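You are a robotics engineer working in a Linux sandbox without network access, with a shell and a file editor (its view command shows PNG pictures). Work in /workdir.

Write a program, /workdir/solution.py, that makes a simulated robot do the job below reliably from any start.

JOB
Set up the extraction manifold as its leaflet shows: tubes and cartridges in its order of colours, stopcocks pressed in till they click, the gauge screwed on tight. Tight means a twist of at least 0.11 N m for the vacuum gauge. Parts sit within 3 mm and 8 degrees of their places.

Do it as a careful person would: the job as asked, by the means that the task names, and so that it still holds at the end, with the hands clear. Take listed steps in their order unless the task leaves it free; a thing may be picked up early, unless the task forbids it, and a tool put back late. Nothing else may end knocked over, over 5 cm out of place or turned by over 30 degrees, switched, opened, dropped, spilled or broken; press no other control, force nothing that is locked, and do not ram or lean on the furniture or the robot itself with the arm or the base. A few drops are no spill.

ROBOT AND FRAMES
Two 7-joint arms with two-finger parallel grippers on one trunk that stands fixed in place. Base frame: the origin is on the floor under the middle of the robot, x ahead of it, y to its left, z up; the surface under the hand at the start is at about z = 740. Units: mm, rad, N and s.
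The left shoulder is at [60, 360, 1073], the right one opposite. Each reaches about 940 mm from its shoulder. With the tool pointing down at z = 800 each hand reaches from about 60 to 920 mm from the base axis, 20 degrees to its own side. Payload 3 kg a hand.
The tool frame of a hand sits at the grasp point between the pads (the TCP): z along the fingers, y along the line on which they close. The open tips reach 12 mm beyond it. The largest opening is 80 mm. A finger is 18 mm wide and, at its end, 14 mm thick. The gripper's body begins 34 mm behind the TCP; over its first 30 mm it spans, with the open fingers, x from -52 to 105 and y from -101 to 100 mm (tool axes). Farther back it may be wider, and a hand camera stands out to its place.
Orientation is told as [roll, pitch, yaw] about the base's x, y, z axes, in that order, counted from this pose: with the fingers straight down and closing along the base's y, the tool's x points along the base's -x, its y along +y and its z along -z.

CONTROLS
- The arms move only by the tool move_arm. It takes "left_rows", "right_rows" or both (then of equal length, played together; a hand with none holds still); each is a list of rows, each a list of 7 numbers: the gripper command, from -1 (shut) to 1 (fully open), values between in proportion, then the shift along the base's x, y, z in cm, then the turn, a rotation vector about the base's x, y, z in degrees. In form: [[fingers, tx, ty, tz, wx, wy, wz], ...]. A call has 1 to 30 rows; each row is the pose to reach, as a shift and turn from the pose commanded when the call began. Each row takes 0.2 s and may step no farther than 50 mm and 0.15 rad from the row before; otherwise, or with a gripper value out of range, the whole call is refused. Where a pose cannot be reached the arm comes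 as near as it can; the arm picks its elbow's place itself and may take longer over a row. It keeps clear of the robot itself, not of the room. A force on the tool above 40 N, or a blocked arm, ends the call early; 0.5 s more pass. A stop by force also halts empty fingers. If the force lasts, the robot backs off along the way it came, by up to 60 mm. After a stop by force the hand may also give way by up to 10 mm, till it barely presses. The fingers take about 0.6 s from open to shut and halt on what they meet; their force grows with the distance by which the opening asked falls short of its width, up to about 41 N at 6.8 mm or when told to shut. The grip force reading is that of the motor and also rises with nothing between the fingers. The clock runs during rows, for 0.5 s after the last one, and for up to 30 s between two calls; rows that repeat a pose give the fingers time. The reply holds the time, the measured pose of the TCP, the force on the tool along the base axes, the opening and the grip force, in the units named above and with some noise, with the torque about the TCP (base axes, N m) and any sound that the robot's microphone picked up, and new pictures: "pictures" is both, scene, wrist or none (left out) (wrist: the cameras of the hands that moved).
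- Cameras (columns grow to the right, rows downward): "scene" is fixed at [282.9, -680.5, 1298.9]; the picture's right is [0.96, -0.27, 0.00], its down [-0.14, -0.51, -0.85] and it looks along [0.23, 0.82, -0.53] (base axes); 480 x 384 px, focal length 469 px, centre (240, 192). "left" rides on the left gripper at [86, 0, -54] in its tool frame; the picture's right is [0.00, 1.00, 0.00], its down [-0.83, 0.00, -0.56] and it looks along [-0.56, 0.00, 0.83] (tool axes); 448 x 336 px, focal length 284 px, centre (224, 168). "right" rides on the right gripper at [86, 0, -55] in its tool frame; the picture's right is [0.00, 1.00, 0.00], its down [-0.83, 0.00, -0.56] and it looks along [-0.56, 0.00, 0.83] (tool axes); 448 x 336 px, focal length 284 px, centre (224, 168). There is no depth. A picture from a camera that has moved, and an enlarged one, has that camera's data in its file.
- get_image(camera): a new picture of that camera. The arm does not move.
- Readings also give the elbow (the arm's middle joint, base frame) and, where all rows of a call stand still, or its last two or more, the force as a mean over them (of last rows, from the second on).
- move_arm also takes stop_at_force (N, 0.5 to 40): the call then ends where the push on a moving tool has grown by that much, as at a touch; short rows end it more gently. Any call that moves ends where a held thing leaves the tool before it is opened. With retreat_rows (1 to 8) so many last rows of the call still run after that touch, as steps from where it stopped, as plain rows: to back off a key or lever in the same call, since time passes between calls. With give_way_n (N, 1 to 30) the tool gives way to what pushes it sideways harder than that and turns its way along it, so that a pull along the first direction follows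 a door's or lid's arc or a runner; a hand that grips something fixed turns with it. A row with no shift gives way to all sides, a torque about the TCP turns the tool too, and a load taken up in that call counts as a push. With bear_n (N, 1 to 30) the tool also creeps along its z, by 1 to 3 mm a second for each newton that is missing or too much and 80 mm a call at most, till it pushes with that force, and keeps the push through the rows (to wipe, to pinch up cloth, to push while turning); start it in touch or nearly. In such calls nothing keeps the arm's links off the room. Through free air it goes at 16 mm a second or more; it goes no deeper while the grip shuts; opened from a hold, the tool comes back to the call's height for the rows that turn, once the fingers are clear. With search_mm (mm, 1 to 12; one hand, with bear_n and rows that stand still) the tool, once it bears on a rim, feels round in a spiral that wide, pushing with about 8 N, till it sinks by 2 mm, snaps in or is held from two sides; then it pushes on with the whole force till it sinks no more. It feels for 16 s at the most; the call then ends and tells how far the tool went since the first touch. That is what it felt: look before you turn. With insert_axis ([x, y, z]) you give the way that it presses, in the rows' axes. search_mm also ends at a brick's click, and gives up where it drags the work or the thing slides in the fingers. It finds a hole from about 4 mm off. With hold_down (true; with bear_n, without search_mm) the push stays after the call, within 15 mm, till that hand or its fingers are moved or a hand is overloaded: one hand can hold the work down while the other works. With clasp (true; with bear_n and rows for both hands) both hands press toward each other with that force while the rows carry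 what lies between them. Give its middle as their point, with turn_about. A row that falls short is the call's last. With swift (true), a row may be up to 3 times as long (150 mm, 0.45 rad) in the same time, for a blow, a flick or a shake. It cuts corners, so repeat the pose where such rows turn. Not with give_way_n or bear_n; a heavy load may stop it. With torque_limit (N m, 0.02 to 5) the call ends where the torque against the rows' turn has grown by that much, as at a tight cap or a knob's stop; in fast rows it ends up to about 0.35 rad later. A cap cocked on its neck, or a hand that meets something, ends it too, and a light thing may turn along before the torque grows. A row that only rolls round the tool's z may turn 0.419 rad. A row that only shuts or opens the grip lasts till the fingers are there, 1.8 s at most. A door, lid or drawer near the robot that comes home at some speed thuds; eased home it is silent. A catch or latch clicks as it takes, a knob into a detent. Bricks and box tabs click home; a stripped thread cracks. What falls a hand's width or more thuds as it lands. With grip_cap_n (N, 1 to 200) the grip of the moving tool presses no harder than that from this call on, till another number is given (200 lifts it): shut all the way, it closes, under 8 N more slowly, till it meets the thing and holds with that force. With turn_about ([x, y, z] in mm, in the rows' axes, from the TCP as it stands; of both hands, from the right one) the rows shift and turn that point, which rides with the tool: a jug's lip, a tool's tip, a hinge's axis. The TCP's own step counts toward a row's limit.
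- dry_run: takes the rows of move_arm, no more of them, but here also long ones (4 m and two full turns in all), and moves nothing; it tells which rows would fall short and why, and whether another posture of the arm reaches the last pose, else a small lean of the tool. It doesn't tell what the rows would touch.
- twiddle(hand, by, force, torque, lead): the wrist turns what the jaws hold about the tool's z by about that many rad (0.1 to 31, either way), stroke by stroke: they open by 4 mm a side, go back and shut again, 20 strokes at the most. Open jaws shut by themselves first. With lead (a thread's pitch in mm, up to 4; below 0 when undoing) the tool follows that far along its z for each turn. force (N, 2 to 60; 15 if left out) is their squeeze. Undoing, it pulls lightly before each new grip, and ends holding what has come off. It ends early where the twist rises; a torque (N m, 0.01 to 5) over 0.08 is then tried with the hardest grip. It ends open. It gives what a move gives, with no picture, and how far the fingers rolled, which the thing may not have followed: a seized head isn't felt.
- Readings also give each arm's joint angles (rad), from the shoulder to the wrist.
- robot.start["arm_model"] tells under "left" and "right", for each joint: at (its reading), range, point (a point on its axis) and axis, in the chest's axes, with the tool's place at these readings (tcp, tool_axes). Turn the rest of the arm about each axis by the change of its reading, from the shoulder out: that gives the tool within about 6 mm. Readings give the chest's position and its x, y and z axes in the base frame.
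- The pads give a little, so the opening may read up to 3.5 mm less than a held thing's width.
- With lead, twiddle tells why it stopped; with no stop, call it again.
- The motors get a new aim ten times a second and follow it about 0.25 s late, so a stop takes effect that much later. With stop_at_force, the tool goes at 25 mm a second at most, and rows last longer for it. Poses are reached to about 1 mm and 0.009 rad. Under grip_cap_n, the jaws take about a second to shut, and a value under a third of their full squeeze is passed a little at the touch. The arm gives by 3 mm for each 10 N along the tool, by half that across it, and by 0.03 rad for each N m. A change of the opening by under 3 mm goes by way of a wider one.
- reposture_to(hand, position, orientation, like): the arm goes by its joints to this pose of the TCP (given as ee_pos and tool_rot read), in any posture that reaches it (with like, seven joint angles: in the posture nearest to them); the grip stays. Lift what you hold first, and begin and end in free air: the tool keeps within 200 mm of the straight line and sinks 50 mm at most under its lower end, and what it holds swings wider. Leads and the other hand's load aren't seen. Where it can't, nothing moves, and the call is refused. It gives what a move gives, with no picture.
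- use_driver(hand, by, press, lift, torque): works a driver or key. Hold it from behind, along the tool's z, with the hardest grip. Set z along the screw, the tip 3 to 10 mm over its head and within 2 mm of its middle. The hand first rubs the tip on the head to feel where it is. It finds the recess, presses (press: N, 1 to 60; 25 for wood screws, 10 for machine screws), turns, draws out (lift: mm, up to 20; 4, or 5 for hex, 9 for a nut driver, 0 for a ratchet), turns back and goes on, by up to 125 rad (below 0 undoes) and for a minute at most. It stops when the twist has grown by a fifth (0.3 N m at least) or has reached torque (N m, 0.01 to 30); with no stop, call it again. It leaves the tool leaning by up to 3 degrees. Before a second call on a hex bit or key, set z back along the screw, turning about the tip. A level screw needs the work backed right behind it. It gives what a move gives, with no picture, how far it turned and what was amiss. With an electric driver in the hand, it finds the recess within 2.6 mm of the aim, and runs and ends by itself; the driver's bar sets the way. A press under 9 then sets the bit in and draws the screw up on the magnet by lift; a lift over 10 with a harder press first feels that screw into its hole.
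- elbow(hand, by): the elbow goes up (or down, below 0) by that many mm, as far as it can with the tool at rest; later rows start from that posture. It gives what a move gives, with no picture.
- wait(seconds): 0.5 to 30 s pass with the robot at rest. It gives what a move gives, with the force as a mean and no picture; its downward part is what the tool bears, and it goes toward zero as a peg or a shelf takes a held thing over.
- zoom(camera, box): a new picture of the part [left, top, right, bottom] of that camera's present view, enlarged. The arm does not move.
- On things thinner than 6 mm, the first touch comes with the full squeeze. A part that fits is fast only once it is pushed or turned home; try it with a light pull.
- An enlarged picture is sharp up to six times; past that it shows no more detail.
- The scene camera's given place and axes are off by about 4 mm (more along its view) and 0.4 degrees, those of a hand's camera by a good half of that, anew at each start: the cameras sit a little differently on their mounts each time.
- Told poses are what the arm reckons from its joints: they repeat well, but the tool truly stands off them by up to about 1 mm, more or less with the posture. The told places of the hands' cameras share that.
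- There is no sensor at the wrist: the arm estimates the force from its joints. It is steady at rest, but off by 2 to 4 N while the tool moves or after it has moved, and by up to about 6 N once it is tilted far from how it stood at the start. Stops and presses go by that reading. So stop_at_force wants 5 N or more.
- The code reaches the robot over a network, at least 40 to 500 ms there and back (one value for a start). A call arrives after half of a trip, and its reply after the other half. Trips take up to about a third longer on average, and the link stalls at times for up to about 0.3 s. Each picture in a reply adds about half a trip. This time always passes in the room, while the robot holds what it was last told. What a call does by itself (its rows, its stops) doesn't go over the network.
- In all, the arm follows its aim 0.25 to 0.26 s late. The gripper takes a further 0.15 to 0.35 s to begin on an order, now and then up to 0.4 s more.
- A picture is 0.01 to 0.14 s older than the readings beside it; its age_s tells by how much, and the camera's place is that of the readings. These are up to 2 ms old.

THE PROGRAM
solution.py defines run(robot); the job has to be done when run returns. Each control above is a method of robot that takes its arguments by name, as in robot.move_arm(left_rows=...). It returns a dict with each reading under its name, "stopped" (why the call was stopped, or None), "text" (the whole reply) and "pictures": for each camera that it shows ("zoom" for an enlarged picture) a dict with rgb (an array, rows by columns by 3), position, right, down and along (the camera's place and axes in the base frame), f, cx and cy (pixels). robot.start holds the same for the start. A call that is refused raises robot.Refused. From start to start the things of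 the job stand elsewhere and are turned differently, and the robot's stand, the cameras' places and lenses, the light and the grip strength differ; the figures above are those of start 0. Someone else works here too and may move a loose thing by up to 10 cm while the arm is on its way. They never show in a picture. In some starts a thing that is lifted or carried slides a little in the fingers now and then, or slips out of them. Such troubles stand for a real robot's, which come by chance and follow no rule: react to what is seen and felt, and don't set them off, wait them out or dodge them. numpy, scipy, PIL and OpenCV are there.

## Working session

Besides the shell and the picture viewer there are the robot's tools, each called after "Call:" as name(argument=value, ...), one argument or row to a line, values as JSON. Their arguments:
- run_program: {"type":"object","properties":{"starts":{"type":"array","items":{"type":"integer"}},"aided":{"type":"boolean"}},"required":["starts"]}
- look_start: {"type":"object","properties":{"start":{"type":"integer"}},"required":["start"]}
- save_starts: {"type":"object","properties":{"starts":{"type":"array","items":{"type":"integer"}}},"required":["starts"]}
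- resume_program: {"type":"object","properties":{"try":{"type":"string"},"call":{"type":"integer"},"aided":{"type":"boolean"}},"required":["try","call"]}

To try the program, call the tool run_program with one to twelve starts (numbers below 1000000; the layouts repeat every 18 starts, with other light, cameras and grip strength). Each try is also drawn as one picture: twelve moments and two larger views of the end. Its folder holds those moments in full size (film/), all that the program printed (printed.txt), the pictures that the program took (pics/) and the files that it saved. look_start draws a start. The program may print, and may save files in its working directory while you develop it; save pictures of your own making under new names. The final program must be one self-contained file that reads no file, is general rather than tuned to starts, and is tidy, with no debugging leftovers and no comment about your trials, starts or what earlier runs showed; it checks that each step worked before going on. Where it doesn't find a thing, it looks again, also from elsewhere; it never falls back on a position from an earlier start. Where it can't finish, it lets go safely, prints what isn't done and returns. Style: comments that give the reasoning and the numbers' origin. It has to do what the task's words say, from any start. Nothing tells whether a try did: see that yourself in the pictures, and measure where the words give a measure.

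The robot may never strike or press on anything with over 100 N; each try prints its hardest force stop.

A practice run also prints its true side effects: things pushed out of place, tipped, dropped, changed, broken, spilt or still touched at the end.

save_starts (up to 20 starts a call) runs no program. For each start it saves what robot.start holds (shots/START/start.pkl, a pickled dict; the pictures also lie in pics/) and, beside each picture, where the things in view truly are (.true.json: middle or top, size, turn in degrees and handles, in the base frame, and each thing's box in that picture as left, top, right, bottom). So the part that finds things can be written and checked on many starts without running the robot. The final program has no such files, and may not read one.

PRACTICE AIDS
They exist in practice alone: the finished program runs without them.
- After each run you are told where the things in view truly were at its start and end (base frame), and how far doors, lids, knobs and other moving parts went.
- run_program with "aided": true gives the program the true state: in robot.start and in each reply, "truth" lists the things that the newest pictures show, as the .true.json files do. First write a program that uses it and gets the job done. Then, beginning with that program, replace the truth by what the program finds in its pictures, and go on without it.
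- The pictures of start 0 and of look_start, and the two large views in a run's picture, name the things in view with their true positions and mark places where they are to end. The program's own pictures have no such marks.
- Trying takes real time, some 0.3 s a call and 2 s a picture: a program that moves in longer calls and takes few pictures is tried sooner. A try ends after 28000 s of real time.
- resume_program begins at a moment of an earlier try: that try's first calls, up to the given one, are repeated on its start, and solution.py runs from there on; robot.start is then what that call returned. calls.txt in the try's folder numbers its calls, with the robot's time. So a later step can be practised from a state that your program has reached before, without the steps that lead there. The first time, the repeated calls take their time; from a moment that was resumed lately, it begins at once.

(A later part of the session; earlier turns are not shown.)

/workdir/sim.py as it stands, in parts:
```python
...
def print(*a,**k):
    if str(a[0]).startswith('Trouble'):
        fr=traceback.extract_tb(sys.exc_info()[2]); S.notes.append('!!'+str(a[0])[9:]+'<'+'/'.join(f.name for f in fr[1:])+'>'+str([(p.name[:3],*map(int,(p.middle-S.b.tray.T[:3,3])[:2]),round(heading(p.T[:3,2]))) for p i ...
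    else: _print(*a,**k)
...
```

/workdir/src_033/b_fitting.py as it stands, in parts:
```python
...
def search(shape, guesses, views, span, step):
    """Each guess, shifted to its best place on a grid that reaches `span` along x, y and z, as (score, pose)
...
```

```bash
cd /workdir && bash tmp/simall.sh; cat src/b_fitting.py
```

```text
# --------------------------------------------------------------------------------------------------
# Pictures, and fitting a shape's outline to them
# --------------------------------------------------------------------------------------------------

# What changes across an edge, as weights on (brightness, red against green, yellow against blue)
# for the inner side against the outer one. ANY takes a change of whatever kind.
BRIGHT, DARK, ANY = (1, 0, 0), (-1, 0, 0), (0, 0, 0)


def sample(image, pixels):
    """The image at these (column, row) places; pixel centres lie at halves."""
    if not pixels.size:
        return np.zeros(pixels.shape[:-1] + image.shape[2:], image.dtype)
    where = np.ascontiguousarray(np.clip(pixels, -9, 1e4).reshape(-1, pixels.shape[-2], 2) - 0.5, np.float32)
    values = cv2.remap(image, where, None, cv2.INTER_LINEAR, borderMode=cv2.BORDER_REPLICATE)
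    return values.reshape(pixels.shape[:-1] + image.shape[2:])


def tones(rgb):
    """Brightness and two colour differences of white-balanced pixels (white is 1).

    The differences are divided by the brightness, so that shade does not change them; the 0.15
    keeps the grain of dark pixels from counting as colour.
    """
    r, g, b = np.moveaxis(rgb, -1, 0)
    light = (r + g + b) / 3
    return np.stack([light, (r - g) / (light + 0.15), ((r + g) / 2 - b) / (light + 0.15)], -1)


def contrast(fall, change):
    """How strongly these falls of the tones show the expected change."""
    fall = fall * np.float32((1.0, 0.8, 0.8))           # the colour differences are the grainier
    return np.where(change.any(-1), (fall * np.float32(change)).sum(-1), np.sqrt((fall * fall).sum(-1)))


class View:
    """A picture with its camera's pose (axes: right, down, along), less what the fingers cover."""

    def __init__(self, picture, camera, white, covers=()):
        self.rgb, self.camera, self.eye = picture['rgb'], camera, camera[:3, 3]
        self.f, self.centre = picture['f'], np.array([picture['cx'], picture['cy']])
        self.tones = tones(cv2.GaussianBlur(self.rgb.astype(np.float32), (0, 0), 0.8) / np.float32(white))
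        self.clear = np.zeros(self.rgb.shape[:2], np.uint8)
        self.clear[4:-4, 4:-4] = 1
        for solid in covers:
            corners = np.clip(self.pixels(solid.skin(1000)), -2e4, 2e4).astype(np.int32)
            cv2.fillConvexPoly(self.clear, cv2.convexHull(corners), 0)

    def depth(self, points):
        return (points - self.eye) @ self.camera[:3, 2]

    def pixels(self, points):
        q = (np.asarray(points, float) - self.eye) @ self.camera[:3, :3]
        return self.centre + self.f * q[..., :2] / np.maximum(q[..., 2:], 1e-3)

    def point(self, pixels, height):
        """Where the pixels' lines of sight come down to that height."""
        sight = (np.asarray(pixels) - self.centre) / self.f @ self.camera[:3, :2].T + self.camera[:3, 2]
        return self.eye + sight * (height - self.eye[2]) / np.minimum(sight[..., 2:], -1e-3)

    def scale(self, height):
        """How many mm a pixel covers at that height."""
        return np.linalg.norm(self.point(self.centre, height) - self.eye) / self.f

    def shows(self, points, screens=()):
        """Which points are in the picture, and hidden neither by the fingers nor by the screens."""
        points = np.asarray(points, float)
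        seen = sample(self.clear, self.pixels(points)) > 0
        for solid in screens:
            if seen.any():
                seen[seen] = ~solid.hides(self.eye, points[seen])
        return seen

    def at(self, points):
        return sample(self.tones, self.pixels(points))

    def across(self, points, tangents, inward):
        """The directions in the picture along edges, and across them from the inside out."""
        start = self.pixels(points)
        along = unit(self.pixels(points + 0.1 * tangents) - start)
        normal = along[:, ::-1] * (1, -1)
        side = (normal * (self.pixels(points + 0.1 * inward) - start)).sum(1, keepdims=True)
        return along, np.where(side > 0, -normal, normal)


class Shape:
    """A thing's solids, and those of its edges that show well in a picture."""

    def __init__(self):
        self.solids, self.marks, self.boxes, self.barrels = [], [], [], []

    def line(self, start, end, inward, change, face=(0, 0, 0), step=2.0):
        """A straight edge; if it lies on a face, that face's normal tells from where it is seen."""
        start, end = np.asarray(start, float), np.asarray(end, float)
        n = max(3, int(np.linalg.norm(end - start) / step))
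        for t in (np.arange(n) + 0.5) / n:
            self.marks.append([start + t * (end - start), unit(end - start), inward, change, face])

    def polygon(self, corners, change, face=Z, step=2.0):
        """The sides of a convex patch on a face."""
        corners = np.asarray(corners, float)
        for start, end in zip(corners, np.roll(corners, -1, 0)):
            inward = unit(np.cross(face, end - start))
            self.line(start, end, inward * np.sign(inward @ (corners.mean(0) - start)), change, face, step)

    def circle(self, centre, radius, change, count=24):
        """A circle on a face that looks along z."""
        for t in np.arange(count) * 2 * np.pi / count:
            out = np.array([np.cos(t), np.sin(t), 0])
            self.marks.append([centre + radius * out, np.cross(Z, out), -out, change, Z])

    def band(self, z, radius, inward, change, count=32):
        """The border of a band of colour round a barrel; `inward` is +1 if the band lies above it."""
        for t in np.arange(count) * 2 * np.pi / count:
            out = np.array([np.cos(t), np.sin(t), 0])
            self.marks.append([z * Z + radius * out, np.cross(Z, out), inward * Z, change, out])

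    def block(self, solid, change, bevel=0.0, step=2.0):
        self.solids.append(solid)
        self.boxes.append((solid, change, bevel, step))

    def barrel(self, low, high, radius, change, ends=(True, True), step=1.5):
        """A cylinder along z; `ends` tells whether its low and its high rim belong to its outline."""
        self.solids.append(rod(low * Z, high * Z, radius))
        self.barrels.append((low, high, radius, change, ends, step))

    def outline(self, eye):
        """Points, tangents, inward directions and changes of the edges that are seen from the eye."""
        parts = []

        def add(points, tangents, inward, change):
            parts.append(np.stack(np.broadcast_arrays(points, tangents, inward, np.array(change, float)), 1))

        if self.marks:
            marks = np.array(self.marks, float)
            facing = (unit(eye - marks[:, 0]) * marks[:, 4]).sum(1)
            parts.append(marks[(facing > 0.25) | ~marks[:, 4].any(1), :4])
        for solid, change, bevel, step in self.boxes:
            R, half, e = solid.T[:3, :3], solid.half, carry(inverse(solid.T), eye)
            for k, s, t in itertools.product(range(3), (-1, 1), (-1, 1)):
                i, j = (k + 1) % 3, (k + 2) % 3
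                if (s * e[i] > half[i]) != (t * e[j] > half[j]):        # one face shows, one does not
                    along, corner = np.eye(3)[k], np.zeros(3)
                    corner[i], corner[j] = s * (half[i] - bevel), t * (half[j] - bevel)
                    out = unit(np.cross(along, e - corner))
                    out *= np.sign(out @ corner)
                    reach = half[k] - bevel - 0.5
                    ticks = np.linspace(-reach, reach, max(3, int(2 * reach / step)))[:, None]
                    add(carry(solid.T, corner + bevel * out + ticks * along), R @ along, -R @ out, change)
        for low, high, radius, change, ends, step in self.barrels:
            off = np.hypot(eye[0], eye[1])
            if off > 1.2 * radius:
                ticks = np.linspace(low + 0.7, high - 0.7, max(3, int((high - low) / step)))[:, None]
                for side in (-1, 1):
                    t = np.arctan2(eye[1], eye[0]) + side * np.arccos(radius / off)
                    out = np.array([np.cos(t), np.sin(t), 0])
                    add(radius * out + ticks * Z, Z, -out, change)
            t = np.linspace(0, 2 * np.pi, max(12, int(2 * np.pi * radius / step * 1.3)), endpoint=False)
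            out = np.column_stack([np.cos(t), np.sin(t), 0 * t])
            for z, sign, used in ((low, -1, ends[0]), (high, 1, ends[1])):
                rim = radius * out + z * Z
                sight = unit(eye - rim)
                wall = (sight * out).sum(1)
                keep = ((wall > 0) != (sign * sight[:, 2] > 0)) & (np.abs(wall) > 0.12) & used
                add(rim[keep], np.cross(Z, out[keep]), -out[keep] - sign * Z, change)
        edges = np.concatenate(parts)
        for solid in self.solids:
            edges = edges[~solid.grown(-0.35).hides(eye, edges[:, 0])]      # shrunk, to spare its own outline
        return edges


class Trace:
    """The steps in a picture that lie across a shape's edges, within `reach` mm of each edge point."""

    def __init__(self, shape, T, view, reach, screens=()):
        edges = shape.outline(carry(inverse(T), view.eye))
        edges = edges[view.shows(carry(T, edges[:, 0]), screens)]
        self.view, self.local = view, edges[:, 0]
        if not len(edges):
            return
        points, R = carry(T, self.local), T[:3, :3]
        self.start, self.scale = view.pixels(points), view.depth(points) / view.f       # mm a pixel
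        along, self.normal = view.across(points, edges[:, 1] @ R.T, edges[:, 2] @ R.T)
        half = int(np.clip(reach / np.median(self.scale), 3, 70)) + 2
        steps = np.arange(-half, half + 1.0)
        ray = self.start[:, None] + steps[:, None] * self.normal[:, None]
        profile = sum(sample(view.tones, ray + k * along[:, None]) for k in (-2, -1, 0, 1, 2)) / 5
        strength = contrast(profile[:, :-2] - profile[:, 2:], edges[:, None, 3])
        before, here, after = strength[:, :-2], strength[:, 1:-1], strength[:, 2:]
        bend = np.minimum(before - 2 * here + after, -1e-6)
        self.offset = (steps[2:-2] + np.clip((before - after) / (2 * bend), -0.5, 0.5)) * self.scale[:, None]
        # A step of a twentieth of white counts half: grain stays well below it.
        self.weight = np.where((here >= before) & (here > after) & (here > 0),
                               here ** 2 / (here ** 2 + 0.05 ** 2), 0)

    def moved(self, points):
        """How far these places of the edge points lie from where they were traced, across the edge."""
        return ((self.view.pixels(points) - self.start) * self.normal).sum(-1) * self.scale

    def pull(self, moved, width):
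        """For each point, how far off the likeliest step is, and how much it counts."""
        gap = self.offset - moved[:, None]
        width = np.maximum(width, 0.7 * self.scale)[:, None]
        w = self.weight * np.exp(-0.5 * (gap / width) ** 2)
        total = w.sum(1)
        return (w * gap).sum(1) / (total + 1e-9), total / (total + 0.3), w.max(1)


def nudged(T, step, pivot):
    """The pose shifted by step[:3] and turned about the pivot by the rotation vector step[3:] (deg)."""
    R = Rotation.from_rotvec(np.radians(step[3:])).as_matrix()
    return pose(pivot + R @ (T[:3, 3] - pivot) + step[:3], R @ T[:3, :3])


def fit(shape, guess, views, reach, spread, basis=np.eye(3), screens=(), pivot=(0, 0, 0), rounds=3):
    """The pose near the guess at which the shape's edges lie on steps in the pictures.

    `spread` tells how far the guess may be off along and about the columns of `basis`, turning about
    the shape's point `pivot`. Each edge point is drawn to the steps near it, and "near" shrinks from
    `reach` to a fifth of a mm. Returns the pose and the share of edge points that found a step.
    """
    frame_ = np.kron(np.eye(2), basis) * np.asarray(spread, float)
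    pivot = carry(guess, pivot)
    T, state, share = guess, np.zeros(6), 0.0
    for round_ in range(rounds):
        near = max(reach / 2.5 ** round_, 0.6)
        traces = [t for t in (Trace(shape, T, v, near, screens) for v in views) if len(t.local)]
        if sum(len(t.local) for t in traces) < 8:
            return T, 0.0
        for width in np.geomspace(near / 2, max(near / 8, 0.2), 7):
            probes = [nudged(guess, frame_ @ (state + 1e-3 * e), pivot) for e in np.eye(6)]
            normal, drive, found = np.eye(6), -state, []
            for trace in traces:
                moved = trace.moved(carry(T, trace.local))
                slope = np.array([trace.moved(carry(P, trace.local)) - moved for P in probes]).T / 1e-3
                gap, weight, best = trace.pull(moved, width)
                # Neighbouring points share their errors, so each counts as if it were 0.5 mm off.
                weight = weight / (0.5 ** 2 + trace.scale ** 2)
                normal, drive = normal + (slope.T * weight) @ slope, drive + slope.T @ (weight * gap)
                found.append(best)
            state = state + np.linalg.solve(normal, drive)
            T = nudged(guess, frame_ @ state, pivot)
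        share = float(np.concatenate(found).mean())
    return T, share


def search(shape, guesses, views, span, step):
    """Each guess, shifted to its best place on a grid that reaches `span` along x, y and z, as (score, pose)
    and the best first.

    The score, up to 1, tells how many of the shape's edge points have the right change of tone
    between one step inside and one step outside of them.
    """
    ticks = [np.arange(-(s // step), s // step + 1) * step for s in span]
    shifts = np.stack(np.meshgrid(*ticks), -1).reshape(-1, 3)

    def scores(T, places, most):
        total, seen = np.zeros(len(places)), np.full(len(places), 1e-9)
        for view in views:
            edges = shape.outline(carry(inverse(T), view.eye))
            if not len(edges):
                continue
            edges = edges[np.linspace(0, len(edges) - 1, most).astype(int)]
            points = carry(T, edges[:, 0])
            normal = view.across(points, edges[:, 1] @ T[:3, :3].T, edges[:, 2] @ T[:3, :3].T)[1]
            normal *= np.maximum(0.8 * step * view.f / view.depth(points), 1.2)[:, None]
            pixels = view.pixels(places[:, None] + points)
            fall = contrast(sample(view.tones, pixels - normal) - sample(view.tones, pixels + normal), edges[:, 3])
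            clear = sample(view.clear, pixels)
            total += (clear * fall / (np.abs(fall) + 0.1)).mean(1)
            seen += clear.mean(1)
        return total / np.maximum(seen, 0.8)

    found = []
    for T in guesses:
        # A first pass with few edge points leaves only the promising places for the full count.
        places = shifts[np.argsort(-scores(T, shifts, 40))[:150]] if len(shifts) > 300 else shifts
        score = scores(T, places, 160)
        found.append((score.max(), shifted(T, places[score.argmax()])))
    return sorted(found, key=lambda hit: -hit[0])
```

```bash
cd /workdir && for d in runs/02[3-9]_start*; do n=$(grep -c "slipped out" $d/log.txt 2>/dev/null); t=$(grep -c "TEST DROP" $d/log.txt 2>/dev/null); if [ "$n" != "0" ] && [ "$t" = "0" ]; then echo "== $d"; grep -B2 -A3 "slipped out" $d/log.txt | grep -v "^--" | cut -c1-170 | grep -v "grasp\|ELBOW"; fi; done 2>/dev/null | head -120
```

```text
== runs/023_start23
[594 1318s] TROUBLE <run_path>.Trouble: the stopcock does not go in
[597 1329s]      ! move_arm ['stopped in row 17 (right hand): the held thing left the tool; the commanded pose is now the measured one']
[597 1329s] TROUBLE <run_path>.Trouble: the stopcock slipped out of the fingers
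[597 1329s] Traceback (most recent call last):
  File "solution.py", line 2165, in _
    try: f(self)
== runs/023_start40
[122 262s]   holds left p[551.8  24.8 807.5] z[ 0.15  0.35 -0.93] F[0.0, -0.3, -2.0] gap 11.9 gf 0.2
[123 265s]      ! move_arm ['stopped in row 1 (left hand): the held thing left the tool; the commanded pose is now the measured one']
[123 265s] TROUBLE <run_path>.Trouble: the stopcock slipped out of the fingers
[129 276s]   locate stopcock [0.46, 0.11] True p [ 653. -215.  752.] at [ 656. -226.  746.] tilt 90 ERR [ 0.2  0.7 -0.4] ttilt 90
[129 276s] SHIFT stopcock
[129 276s] PICK stopcock
== runs/025_start58
[264 688s]   grip stopcock [0.54, 0.55] slid [-0.   0.   0.1] [-0. -1. -0.] at [655.  92. 946.] tilt 1 ERR [-0.  -0.3 -1.3] ttilt 1 
[265 694s]      ! move_arm ['stopped in row 21 (left hand): the held thing left the tool; the commanded pose is now the measured one']
[265 694s] TROUBLE <run_path>.Trouble: the stopcock slipped out of the fingers
[269 702s]   measure stopcock [0.02] moved [0. 0. 0.] [0. 0. 0.] at [655.  91. 900.] tilt 0 ERR [ 16.5 -25.2  -1.6] ttilt 38
[271 707s]   measure stopcock [0.01] moved [0. 0. 0.] [0. 0. 0.] at [655.  91. 900.] tilt 0 ERR [ 16.5 -25.2  -1.6] ttilt 38
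[274 713s]   locate stopcock [0.09, 0.09] False p [638. 112. 899.] None
== runs/025_start64
[272 615s]      ! move_arm ['stops so far: 1, the hardest at 40 N', 'stopped in row 3 (left hand): the force on the tool passed its limit at 40 N (the readings are from a
[273 616s] TROUBLE <run_path>.Trouble: the stopcock slipped out of the fingers
[278 624s]   locate stopcock [0.52, 0.51, 0.45, 0.5, 0.44, 0.25, 0.25, 0.26, 0.25, 0.18] True p [470. -48. 752.] at [463. -50. 753.] tilt 80 ERR [-0.4 -0.9  0.3] ttilt 81
[278 624s] SHIFT stopcock
[278 624s] PICK stopcock
== runs/027_start0
[33 76s]   grip carrier [0.8, 0.8] slid [-0.1 -0.2 -0.5] [ 0. -0. -0.] at [450. 308. 848.] tilt 0 ERR [0.4 0.7 0.7] ttilt 0 dyaw 0.5 
[39 81s] TESTDROP carrier 1/8 from [-99. 202. 144.] tilt 0 -> [('carrier', [-86.0, 173.0, 56.0], 0)]
[39 81s] TROUBLE <run_path>.Trouble: the carrier slipped out of the fingers
[43 86s]   measure carrier [0.85] moved [-0.1 -0.8  0. ] [-0. -0.  2.] at [466. 279. 802.] tilt 0 ERR [ 1.5 -0.5 -0. ] ttilt 0 dyaw -0.2
[45 92s]   measure tank [0.62] moved [ 0.2 -0.3 -0.3] [ 0. -0.  0.] at [550.  80. 810.] tilt 0 ERR [ 0.3  0.8 -1.8] ttilt 0 dyaw 0.1
[45 92s] PICK carrier
[71 142s]   grip red tube [0.71, 0.71] slid [-0.6 -0.   0.5] [-0. -1. -0.] at [ 610. -173.  841.] tilt 1 ERR [-0.4  0.6  0.1] ttilt 0 
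[77 150s] TESTDROP red tube 7/11 from [ 20. -46. 218.] tilt 0 -> [('tube', [25.0, -10.0, 117.0], 9), ('tank', [-0.0, -27.0, 66.0], 0)]
[77 150s] TROUBLE <run_path>.Trouble: the red tube slipped out of the fingers
[81 157s]   measure red tube [0.07] moved [0. 0. 0.] [0. 0. 0.] at [ 610. -174.  796.] tilt 0 ERR [ 0.3 41.7  0.2] ttilt 0
[83 162s]   measure red tube [0.04] moved [0. 0. 0.] [0. 0. 0.] at [ 610. -174.  796.] tilt 0 ERR [ 0.3 41.7  0.2] ttilt 0
[114 244s]   EXAMINE red tube [0.67, 0.67, 0.39, 0.46, 0.2, 0.51, 0.22, 0.31] True p [581.  98. 885.] at [575.  95. 863.] tilt 9 ERR [-0.  -0.9  0.2] ttilt 9 propped
[140 295s]   grip yellow tube [0.71, 0.71] slid [-0.4  0.   0.4] [-0. -0.  0.] at [611. -90. 841.] tilt 1 ERR [ 0.5  0.3 -0.4] ttilt 0 
[146 302s] TESTDROP yellow tube 8/8 from [ -1.  31. 219.] tilt 0 -> [('tube', [-1.0, 30.0, 65.0], 0)]
[146 302s] TROUBLE <run_path>.Trouble: the yellow tube slipped out of the fingers
[150 310s]   measure yellow tube [0.07] moved [0. 0. 0.] [0. 0. 0.] at [610. -89. 796.] tilt 1 ERR [ 0.4 42.5  0.1] ttilt 0
[153 316s]   measure yellow tube [0.03] moved [0. 0. 0.] [0. 0. 0.] at [610. -89. 796.] tilt 1 ERR [  61.4 -225.5  -14.9] ttilt 0
[189 420s]   EXAMINE yellow tube [0.44, 0.49, 0.32, 0.46, 0.49, 0.61, 0.62, 0.58] True p [548. 138. 823.] at [549. 137. 811.] tilt 0 ERR [0.4 0.7 0.5] ttilt 0 propped
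[362 892s]   grip green tube [0.62, 0.62] slid [-0.8 -0.   0.5] [-0. -0. -0.] at [ 610. -216.  840.] tilt 1 ERR [-0.3  0.4 -0.7] ttilt 0 
[368 900s] TESTDROP green tube 8/11 from [-75. -77. 218.] tilt 0 -> [('tube', [-92.0, -51.0, 114.0], 28), ('tank', [-114.0, -8.0, 66.0], 0)]
[368 900s] TROUBLE <run_path>.Trouble: the green tube slipped out of the fingers
[372 907s]   measure green tube [0.03] moved [0. 0. 0.] [0. 0. 0.] at [ 610. -216.  796.] tilt 0 ERR [  0.1 -84.3   0.2] ttilt 0
[374 913s]   measure green tube [0.01] moved [0. 0. 0.] [0. 0. 0.] at [ 610. -216.  796.] tilt 0 ERR [  0.1 -84.3   0.2] ttilt 0
[390 960s]   locate yellow tube [0.25, 0.26] False p [281. -81. 752.] None
[485 1224s]   grip blue tube [0.62, 0.48] slid [-0.2 -0.1  0.6] [ 0. -0.  0.] at [ 610. -132.  840.] tilt 0 ERR [ 0.7  0.1 -0.7] ttilt 0 
[491 1231s] TESTDROP blue tube 6/15 from [  23. -222.  119.] tilt 2 -> [('tube', [23.0, -219.0, 50.0], 0)]
[491 1231s] TROUBLE <run_path>.Trouble: the blue tube slipped out of the fingers
[495 1238s]   measure blue tube [0.09] moved [0. 0. 0.] [0. 0. 0.] at [ 610. -132.  796.] tilt 0 ERR [ 36.9 -19.    0.2] ttilt 0
[497 1242s]   measure blue tube [0.02] moved [0. 0. 0.] [0. 0. 0.] at [ 610. -132.  796.] tilt 0 ERR [ 36.9 -19.    0.2] ttilt 0
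[511 1276s]   locate blue tube [0.08, 0.08] False p [ 563. -109.  752.] None
[602 1464s]   grip lid [0.92, 0.93] slid [-0.2  0.2  0.4] [-0. -1. -0.] at [584. 339. 812.] tilt 1 ERR [-0.1  0.3 -0.6] ttilt 0 dyaw 0.3 
[608 1469s] TESTDROP lid 1/9 from [ 34. 234.  45.] tilt 1 -> [('lid', [21.0, 216.0, 21.0], 0)]
[608 1469s] TROUBLE <run_path>.Trouble: the lid slipped out of the fingers
[612 1475s]   measure lid [0.96] moved [-1.7  0.2  0.1] [-0.  0.  0.] at [572. 322. 767.] tilt 0 ERR [1.5 0.3 0.4] ttilt 0 dyaw 0.3
[612 1475s] PICK lid
[614 1481s]   measure lid [0.89] moved [-0.8 -0.   0.3] [ 0. -0.  0.] at [572. 322. 768.] tilt 0 ERR [0.6 0.2 0.7] ttilt 0 dyaw 0.4
[671 1651s]   holds left p[425.3  -8.1 824.1] z[-0.  0. -1.] F[-0.7, -0.7, -0.7] gap 38.5 gf 41.1
[677 1663s] TESTDROP gauge 5/15 from [-80.  43. 143.] tilt 0 -> [('gauge', [-67.0, 93.0, 149.0], 0)]
[677 1663s] TROUBLE <run_path>.Trouble: the gauge slipped out of the fingers
[702 1735s] TROUBLE <run_path>.Trouble: the gauge is nowhere to be seen
[726 1803s] TROUBLE <run_path>.Trouble: the gauge is nowhere to be seen
[726 1803s] GAVEUP set_gauge
== runs/027_start1
[57 125s]   grip carrier [0.24, 0.48] slid [-10.4   2.2  20.3] [-1. -0. -0.] at [446. 329. 825.] tilt 1 ERR [-0.4  2.4 22.8] ttilt 0 dyaw 0.4 
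[59 126s]      ! move_arm ['stopped in row 1 (left hand): the held thing left the tool; the commanded pose is now the measured one']
[59 126s] TROUBLE <run_path>.Trouble: the carrier slipped out of the fingers
[63 132s]   measure carrier [0.84] moved [-2.7 -0.8 -0. ] [-0. -0. -1.] at [446. 326. 802.] tilt 0 ERR [-0.1 -0.6  0.1] ttilt 0 dyaw 0.5
[65 139s]   measure tank [0.67] moved [ 0.3 -0.  -0.1] [ 0. -0.  0.] at [550.  79. 811.] tilt 0 ERR [-0.2  0.2 -0.9] ttilt 0 dyaw 0.1
[65 139s] PICK carrier
[92 192s]   grip red tube [0.69, 0.7] slid [-1.5 -0.1  0.7] [-0. -0.  0.] at [ 609. -175.  840.] tilt 0 ERR [-0.8 -0.6 -1. ] ttilt 0 
[98 200s] TESTDROP red tube 7/11 from [ 22. -49. 218.] tilt 0 -> [('tube', [29.0, 38.0, 23.0], 90), ('tank', [2.0, -29.0, 66.0], 0)]
[98 200s] TROUBLE <run_path>.Trouble: the red tube slipped out of the fingers
[102 208s]   measure red tube [0.02] moved [0. 0. 0.] [0. 0. 0.] at [ 609. -176.  796.] tilt 0 ERR [-1.  40.3 -0.1] ttilt 0
[104 213s]   measure red tube [0.0] moved [0. 0. 0.] [0. 0. 0.] at [ 609. -176.  796.] tilt 0 ERR [-1.  40.3 -0.1] ttilt 0
[135 297s]   EXAMINE red tube [0.42, 0.14, 0.4, 0.16, 0.08, 0.12, 0.34, 0.07] False p [576. 161. 807.] None 
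[147 351s]   holds left p[583.9 337.8 826.3] z[-0.14 -0.   -0.99] F[0.5, 0.9, -2.8] gap 14.1 gf 35.0
[153 360s] TESTDROP lid 4/8 from [ 59. 345.  29.] tilt 0 -> [('lid', [68.0, 417.0, 21.0], 4), ('leaflet', [252.0, 47.0, 127.0], 0)]
[153 360s] TROUBLE <run_path>.Trouble: the lid slipped out of the fingers
[155 363s] SHIFT red cartridge
[155 363s] PICK red cartridge
[158 397s]   locate red cartridge [0.72, 0.32] True p [436. 198. 756.] at [446. 199. 754.] tilt 87 ERR [-1.4 -1.3 -0.8] ttilt 88
[200 500s]   grip yellow tube [0.63, 0.64] slid [-0.2  0.1 -0. ] [-0. -0. -0.] at [609. -89. 840.] tilt 1 ERR [ 0.2 -0.1 -0.7] ttilt 0 
[206 507s] TESTDROP yellow tube 1/12 from [  61. -197.  119.] tilt 1 -> [('tube', [39.0, -134.0, 50.0], 0)]
[206 507s] TROUBLE <run_path>.Trouble: the yellow tube slipped out of the fingers
[210 514s]   measure yellow tube [0.05] moved [0. 0. 0.] [0. 0. 0.] at [609. -89. 796.] tilt 0 ERR [-0.5 42.9 -0.1] ttilt 0
[213 522s]   measure yellow tube [0.0] moved [0. 0. 0.] [0. 0. 0.] at [609. -89. 796.] tilt 0 ERR [-0.5 42.9 -0.1] ttilt 0
[216 524s]   locate yellow tube [0.11, 0.07] False p [584. -20. 752.] None
[308 722s]      ! move_arm ['heard: thud']
[311 725s] TESTDROP green tube 8/14 from [-22. -56. 186.] tilt 0 -> [('tube', [-57.0, 9.0, 49.0], 19), ('tank', [-82.0, 137.0, 66.0], 0)]
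[311 725s] TROUBLE <run_path>.Trouble: the green tube slipped out of the fingers
[317 736s]   measure green tube [0.02] moved [0. 0. 0.] [0. 0. 0.] at [ 609. -217.  796.] tilt 0 ERR [ -0.9 -85.2  -0.1] ttilt 0
[319 742s]   measure green tube [0.0] moved [0. 0. 0.] [0. 0. 0.] at [ 609. -217.  796.] tilt 0 ERR [ -0.9 -85.2  -0.1] ttilt 0
[347 896s]      ! move_arm ['heard: thud']
[350 900s] TESTDROP blue tube 7/11 from [-34. -16. 187.] tilt 0 -> [('tube', [-31.0, -41.0, 8.0], 90), ('tank', [-82.0, 137.0, 66.0], 0)]
[350 900s] TROUBLE <run_path>.Trouble: the blue tube slipped out of the fingers
[355 909s]   measure blue tube [0.04] moved [0. 0. 0.] [0. 0. 0.] at [ 610. -131.  796.] tilt 0 ERR [  92.6 -198.2   41.8] ttilt 90
[358 915s]   measure blue tube [0.04] moved [0. 0. 0.] [0. 0. 0.] at [ 610. -131.  796.] tilt 0 ERR [  92.6 -198.2   41.8] ttilt 90
[442 1140s]      ! move_arm ['heard: thud']
[445 1143s] TESTDROP gauge 3/5 from [-85. -11.  94.] tilt 0 -> [('stopcock', [-136.0, 13.0, 6.0], 90), ('gauge', [-112.0, -20.0, 16.0], 180)]
[445 1143s] TROUBLE <run_path>.Trouble: the gauge slipped out of the fingers
[470 1216s] TROUBLE <run_path>.Trouble: the gauge is nowhere to be seen
[493 1281s] TROUBLE <run_path>.Trouble: the gauge is nowhere to be seen
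[516 1346s] TROUBLE <run_path>.Trouble: the gauge is nowhere to be seen
== runs/027_start6
[33 74s]   grip carrier [0.74, 0.74] slid [-0.5  0.1  0.4] [ 0. -0. -0.] at [510. 339. 847.] tilt 0 ERR [-0.3  0.8 -0.5] ttilt 0 dyaw 0.1 
[39 81s] TESTDROP carrier 2/9 from [-75. 197. 143.] tilt 0 -> [('carrier', [-62.0, 106.0, 63.0], 15), ('cartridge', [-131.0, 89.0, 9.0], 88)]
[39 81s] TROUBLE <run_path>.Trouble: the carrier slipped out of the fingers
[43 87s]   measure carrier [0.49] moved [0.2 0.  0. ] [-0. -0. -4.] at [537. 214. 802.] tilt 0 ERR [ 0.9 -0.4 -6.9] ttilt 15 dyaw -0.5
[45 92s]   measure tank [0.56] moved [ 0.4 -0.4 -0.5] [-0. -0. -0.] at [600.  79. 810.] tilt 0 ERR [ 0.4  0.3 -1.6] ttilt 0 dyaw -0.0
[45 92s] PICK carrier
[63 122s]      ! move_arm ['heard: thud']
[66 126s] TESTDROP red tube 3/13 from [  42. -201.  186.] tilt 1 -> [('tube', [41.0, -168.0, 50.0], 0), ('tank', [1.0, -29.0, 66.0], 0)]
```

```bash
cd /workdir && for d in runs/025_start* runs/029_start*; do grep -B2 "slipped out" $d/log.txt | grep -v "^--" | grep "slipped\|stopped in row\|holds\|grip " | cut -c1-140 | sed "s/^/$(basename $d | sed 's/_start/:/') /" | sed 's/TROUBLE <run_path>.Trouble: //; s/the commanded pose.*//'; done 2>/dev/null | head -70; cat tmp/drop.py; cat tmp/simA.txt tmp/simB.txt
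```

```text
025:58 [264 688s]   grip stopcock [0.54, 0.55] slid [-0.   0.   0.1] [-0. -1. -0.] at [655.  92. 946.] tilt 1 ERR [-0.  -0.3 -1.3] ttilt 1 
025:58 [265 694s]      ! move_arm ['stopped in row 21 (left hand): the held thing left the tool; 
025:58 [265 694s] the stopcock slipped out of the fingers
025:64 [272 615s]      ! move_arm ['stops so far: 1, the hardest at 40 N', 'stopped in row 3 (left hand): the force on the tool passed its limit at
025:64 [273 616s] the stopcock slipped out of the fingers
029:73 [422 1081s]   holds right p[ 514.3 -255.7  811.7] z[-0.07  0.09 -0.99] F[-7.0, -1.4, -1.9] gap 15.4 gf 23.5
029:73 [423 1086s]      ! move_arm ['stopped in row 4 (right hand): the held thing left the tool; 
029:73 [423 1086s] the blue cartridge slipped out of the fingers
029:77 [197 528s]   holds left p[526.  -20.8 805.2] z[-0.12  0.07 -0.99] F[-1.9, 1.2, -1.1] gap 24.8 gf 33.8
029:77 [199 537s]      ! move_arm ['stopped in row 3 (left hand): the held thing left the tool; 
029:77 [199 537s] the stopcock slipped out of the fingers
029:78 [167 399s]   holds right p[683.8  57.5 804.7] z[ 0.01 -0.01 -1.  ] F[-0.1, 0.2, -0.8] gap 23.0 gf 29.3
029:78 [168 404s]      ! move_arm ['stopped in row 4 (right hand): the held thing left the tool; 
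029:78 [168 404s] the stopcock slipped out of the fingers
029:80 [235 598s]   grip stopcock [0.51, 0.51] slid [-0.1 -0.1  1.3] [ 1. -0.  0.] at [ 726. -378.  788.] tilt 89 ERR [-0.7 -0.4 -0.8] ttilt 91 
029:80 [236 603s]      ! move_arm ['stopped in row 18 (right hand): the held thing left the tool; 
029:80 [236 603s] the stopcock slipped out of the fingers
029:83 [204 429s]      ! move_arm ['stopped in row 2 (right hand): the force on the tool passed its limit at 40 N (the readings are from after the'
029:83 [205 430s] the stopcock slipped out of the fingers
# forced drops in mid-travel, for practising the recovery
_rnd=np.random.default_rng(); D.dropped={}; D.fresh=None
def _plan(robot):
    k=int(abs(robot.start['right_ee_pos'][0])*10+abs(robot.start['left_ee_pos'][1])*10)
    return k
@wrap(Hands,'pick')
def _(f,self,thing,*a,**k):
    r=f(self,thing,*a,**k); D.fresh=thing if D.dropped.get(id(thing),0)<D.quota.get(thing.kind,0) and _rnd.random()<D.chance.get(thing.kind,1) else None; return r
@wrap(Mover,'glide')
def _(f,self,arm,goal,opening=None):
    th=arm.load
    if th is None or th is not D.fresh: return f(self,arm,goal,opening)
    D.fresh=None; D.dropped[id(th)]=D.dropped.get(id(th),0)+1
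    points=np.concatenate([HAND,finger_skin(arm.gap),carry(arm.grip,th.skin)])
    path=route(arm,goal,self.bench.room([th]).relief(12),points)
    if not path: return f(self,arm,goal,opening)
    n=min(int(_rnd.integers(1,4)),len(path)-1); before=[t for t in self.arms[0].robot.get_image(camera='scene').get('truth',[])]
    arm.move(*path[:n]); T=th.T; arm.load=None; g=arm.gap
    arm.move(*(path[n:n+2] or [arm.tool]),opening=g+9,hold=1); arm.move(shifted(arm.tool,40*Z)); arm.move(arm.tool,opening=0,hold=3)
    key={'tube':'collection'}.get(th.kind,th.kind); now=arm.robot.get_image(camera='scene').get('truth',[])
    new=[t for t in now if all(np.linalg.norm(np.subtract(t['centre'],u['centre']))>4 for u in before if u['name']==t['name'])]
    log('TESTDROP',th.name,f'{n}/{len(path)} from',(carry(T,th.core)-self.bench.tray.T[:3,3]).round(),'tilt',round(angle(T[:3,2],Z)),'->',[(t['name'].split()[-1],carry(inverse(self.bench.tray.T),t['centre']).round().tolist(),t['tilt']) for t in new])
    th.T=T; th.lose(); raise Trouble(f'the {th.name} slipped out of the fingers')
@wrap(Job,'attempt')
def _(f,self,step,*a):
    D.depth+=1
    try: return f(self,step,*a)
    except Trouble as e:
        if D.depth>1: raise
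        log('GAVEUP',step.__name__); _print('GAVEUP',step.__name__)
        try: self.hands.recover()
        except Exception: pass
    finally: D.depth-=1
D.depth=0; TRIES=4
Job.review=lambda self:(_ for _ in ()).throw(Trouble('test over'))
```

```bash
cd /workdir && python - <<'EOF'
import glob,re,collections
for run in ('025','029'):
    C=collections.Counter(); 
    for f in sorted(glob.glob(f'runs/{run}_start*/log.txt')):
        L=open(f).read().split('\n'); name=None; n=0
        for i,l in enumerate(L):
            m=re.search(r'PICK (.*)',l)
            if m: name=m.group(1).split()[-1]
            m=re.search(r'holds .* gap ([\d.]+) gf ([\d.]+)',l)
            if m:
                g=float(m.group(1)); C[name+('_end' if name in('stopcock','cartridge') and g>19 else '')]+=1
                if name in('stopcock','cartridge') and g>19: print(f[5:16],name,g,m.group(2),'SLIP' if any('slipped' in x for x in L[i:i+4]) else '',end=' | ')
    print(); print(run,dict(C))
EOF
for d in runs/025_start* runs/029_start*; do echo -n "$(basename $d): "; grep -h "TROUBLE" $d/log.txt | sed 's/.*Trouble: //' | cut -c1-70 | tr '\n' ';'; echo; done
```

```text
025_start54 cartridge 75.2 25.9  | 025_start54 cartridge 75.6 25.6  | 025_start54 stopcock 29.0 26.0  | 025_start54 stopcock 33.6 26.1  | 025_start55 stopcock 22.4 33.1  | 025_start55 stopcock 22.9 32.4  | 025_start55 stopcock 30.8 32.8  | 025_start57 stopcock 29.2 37.1  | 025_start58 cartridge 75.4 34.2  | 025_start58 stopcock 30.8 33.9  | 025_start58 stopcock 29.4 34.4  | 025_start63 stopcock 24.6 26.1  | 025_start63 stopcock 27.0 26.6  | 025_start64 stopcock 23.0 24.7  | 025_start64 stopcock 24.7 25.2  | 025_start68 stopcock 22.8 39.1  | 025_start68 stopcock 22.6 39.0  | 025_start68 cartridge 75.3 39.8  | 025_start69 stopcock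 22.8 28.8  | 025_start69 stopcock 23.0 29.0  | 025_start71 stopcock 23.5 34.7  | 025_start71 stopcock 21.5 34.9  | 
025 {'carrier': 12, 'tube': 48, 'cartridge_end': 4, 'lid': 13, 'stopcock': 107, 'stopcock_end': 18, 'cartridge': 60, 'gauge': 14}
029_start72 cartridge 75.7 15.8  | 029_start72 cartridge 75.7 14.1  | 029_start72 stopcock 33.8 13.6  | 029_start73 stopcock 23.0 22.9  | 029_start73 stopcock 23.0 22.8  | 029_start73 stopcock 30.8 23.5  | 029_start73 cartridge 19.1 22.4  | 029_start75 stopcock 22.9 30.8  | 029_start75 stopcock 26.8 31.2  | 029_start76 cartridge 75.8 14.4  | 029_start76 stopcock 33.6 13.6  | 029_start76 stopcock 30.7 36.1  | 029_start77 stopcock 24.1 34.6  | 029_start77 stopcock 24.8 33.8 SLIP | 029_start77 stopcock 22.7 34.2  | 029_start78 stopcock 26.6 29.2  | 029_start78 stopcock 23.0 29.3 SLIP | 029_start79 stopcock 22.8 36.5  | 029_start80 stopcock 21.9 38.1  | 029_start81 stopcock 24.6 14.4  | 029_start81 stopcock 27.0 36.1  | 029_start82 stopcock 23.2 20.8  | 029_start82 stopcock 24.9 21.1  | 029_start83 stopcock 22.7 39.0  | 
029 {'carrier': 12, 'tube': 48, 'cartridge': 60, 'cartridge_end': 4, 'lid': 13, 'stopcock': 89, 'stopcock_end': 20, 'gauge': 9}
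025_start54: the stopcock is off its place;the fingers met something on their way down to the blue cartridge;the fingers met something on their way down to the blue cartridge;no hand has room to take the blue cartridge;the fingers met something on their way down to the blue cartridge;
025_start55: no hand has room to take the blue cartridge;the gauge does not sit square in the fingers;
025_start57: 
025_start58: the stopcock slipped out of the fingers;the stopcock did not stay where it was laid;the fingers met something on their way down to the stopcock;the fingers met something on their way down to the stopcock;the fingers met something on their way down to the stopcock;it went wrong 5 times over;
025_start59: the tank did not follow the hand;the stopcock is off its place;
025_start61: 
025_start63: 
025_start64: the stopcock slipped out of the fingers;
025_start65: the lid is not where it should be;
025_start68: 
025_start69: the lid is not where it should be;
025_start71: 
029_start72: the lid does not go in;the lid is not where it should be;the fingers missed the stopcock;
029_start73: the blue cartridge slipped out of the fingers;no hand has room to take the gauge;no hand has room to take the gauge;no hand has room to take the gauge;no hand has room to take the gauge;no hand has room to take the gauge;no hand has room to take the gauge;no hand has room to take the gauge;no hand has room to take the gauge;it went wrong 8 times over;
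029_start74: 
029_start75: the fingers missed the lid;
029_start76: 
029_start77: the tank did not follow the hand;the stopcock slipped out of the fingers;
029_start78: the stopcock slipped out of the fingers;no hand can get there to look;no hand can get there to look;no hand can get there to look;no hand can get there to look;no hand can get there to look;no hand can get there to look;no hand can get there to look;it went wrong 8 times over;
029_start79: the right hand has no room to take the stopcock;the fingers missed the gauge;
029_start80: the stopcock slipped out of the fingers;the stopcock is not where it should be;
029_start81: 
029_start82: 
029_start83: the stopcock slipped out of the fingers;
```

```bash
cd /workdir; cut -c1-600 tmp/simA.txt tmp/simB.txt; ps aux | grep sim.py | head -3; awk 'length>120 {print FILENAME": "FNR": "length}' src/*.py
```

```text
agent    12568  0.0  0.0   4320  2644 ?        S    08:27   0:00 grep sim.py
src/e_bench.py: 308: 121
src/g_eyes.py: 90: 122
src/g_eyes.py: 312: 123
src/i_job.py: 96: 123
```

```bash
cd /workdir && grep -B7 -A3 "passed its limit" runs/029_start83/log.txt runs/025_start64/log.txt | cut -c24-260; grep -l "passed its limit" runs/02[59]_start*/log.txt
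```

```text
t-[185 384s]   grasp stopcock right cost 3.5 toolz [-0.48 -0.07 -0.88] w 33 axis [ 0.74 -0.    0.68] at [-12.7   0.    1.4]
t-[190 395s]   holds right p[ 330.9 -161.4  807.7] z[-0.47 -0.07 -0.88] F[0.6, 0.9, -0.2] gap 12.6 gf 38.7
t-[192 403s]   lower stopcock off [ 0.8 -0.   0.6] right p[ 513.5 -389.4  761.9] z[-0.18 -0.44 -0.88] F[-0.4, 0.6, 3.0] gap 12.6 gf 38.9
t-[197 410s]   locate stopcock [0.43, 0.18] True p [ 513. -391.  751.] at [ 514. -380.  746.] tilt 92 ERR [ 0.1  1.2 -0.1] ttilt 90
t-[197 410s] PICK stopcock
t-[200 421s]   locate stopcock [0.45, 0.19] True p [ 517. -386.  747.] at [ 514. -380.  746.] tilt 90 ERR [-0.2  0.5 -0.3] ttilt 90
t-[200 421s]   grasp stopcock right cost 2.4 toolz [ 0.25  0.58 -0.78] w 24 axis [-0.78  0.   -0.63] at [10.3  0.  20.6]
t:[204 429s]      ! move_arm ['stopped in row 2 (right hand): the force on the tool passed its limit at 40 N (the readings are from after the']
t-[205 430s] TROUBLE <run_path>.Trouble: the stopcock slipped out of the fingers
t-[215 450s]   EXAMINE stopcock [0.35, 0.35, 0.35, 0.35, 0.35, 0.35, 0.3, 0.35, 0.14, 0.15, 0.14] False p [ 513. -373.  746.] None 
t-[219 467s]   EXAMINE stopcock [0.08, 0.08, 0.05, 0.06, 0.02, 0.08, 0.06, 0.09, 0.02, 0.07, 0.06] False p [ 501. -334.  891.] None 

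t-[262 589s]   lower stopcock off [-0.3  0.1  3. ] left p[659.5  80.6 915.4] z[ 0.01  0.02 -1.  ] F[-3.2, 1.1, 6.2] gap 13.4 gf 25.1
t-[266 593s]   measure stopcock [0.61] moved [-0.2  0.1  0. ] [-0.  0.  1.] at [654.  80. 899.] tilt 0 ERR [ 0.5  0.3 -0.1] ttilt 0
t-[266 593s] STEP press_stopcock 69.0 state265 cpu 135 pics 65
t-[266 593s] SHIFT stopcock
t-[266 593s] PICK stopcock
t-[268 607s]   locate stopcock [0.63, 0.63, 0.63, 0.63, 0.62, 0.32, 0.3, 0.33, 0.28, 0.34] True p [455. -47. 755.] at [460. -48. 755.] tilt 77 ERR [-0.7  1.2  1.6] ttilt 78
t-[268 607s]   grasp stopcock left cost 2.7 toolz [-0.1   0.2  -0.97] w 34 axis [ 1. -0. -0.] at [-13.8   0.    6.7]
t:[272 615s]      ! move_arm ['stops so far: 1, the hardest at 40 N', 'stopped in row 3 (left hand): the force on the tool passed its limit at 40 N (the readings are from after the stop); the commanded pose is now the mea']
t-[273 616s] TROUBLE <run_path>.Trouble: the stopcock slipped out of the fingers
t-[278 624s]   locate stopcock [0.52, 0.51, 0.45, 0.5, 0.44, 0.25, 0.25, 0.26, 0.25, 0.18] True p [470. -48. 752.] at [463. -50. 753.] tilt 80 ERR [-0.4 -0.9  0.3] ttilt 81
t-[278 624s] SHIFT stopcock
runs/025_start64/log.txt
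runs/025_start65/log.txt
runs/029_start83/log.txt
```

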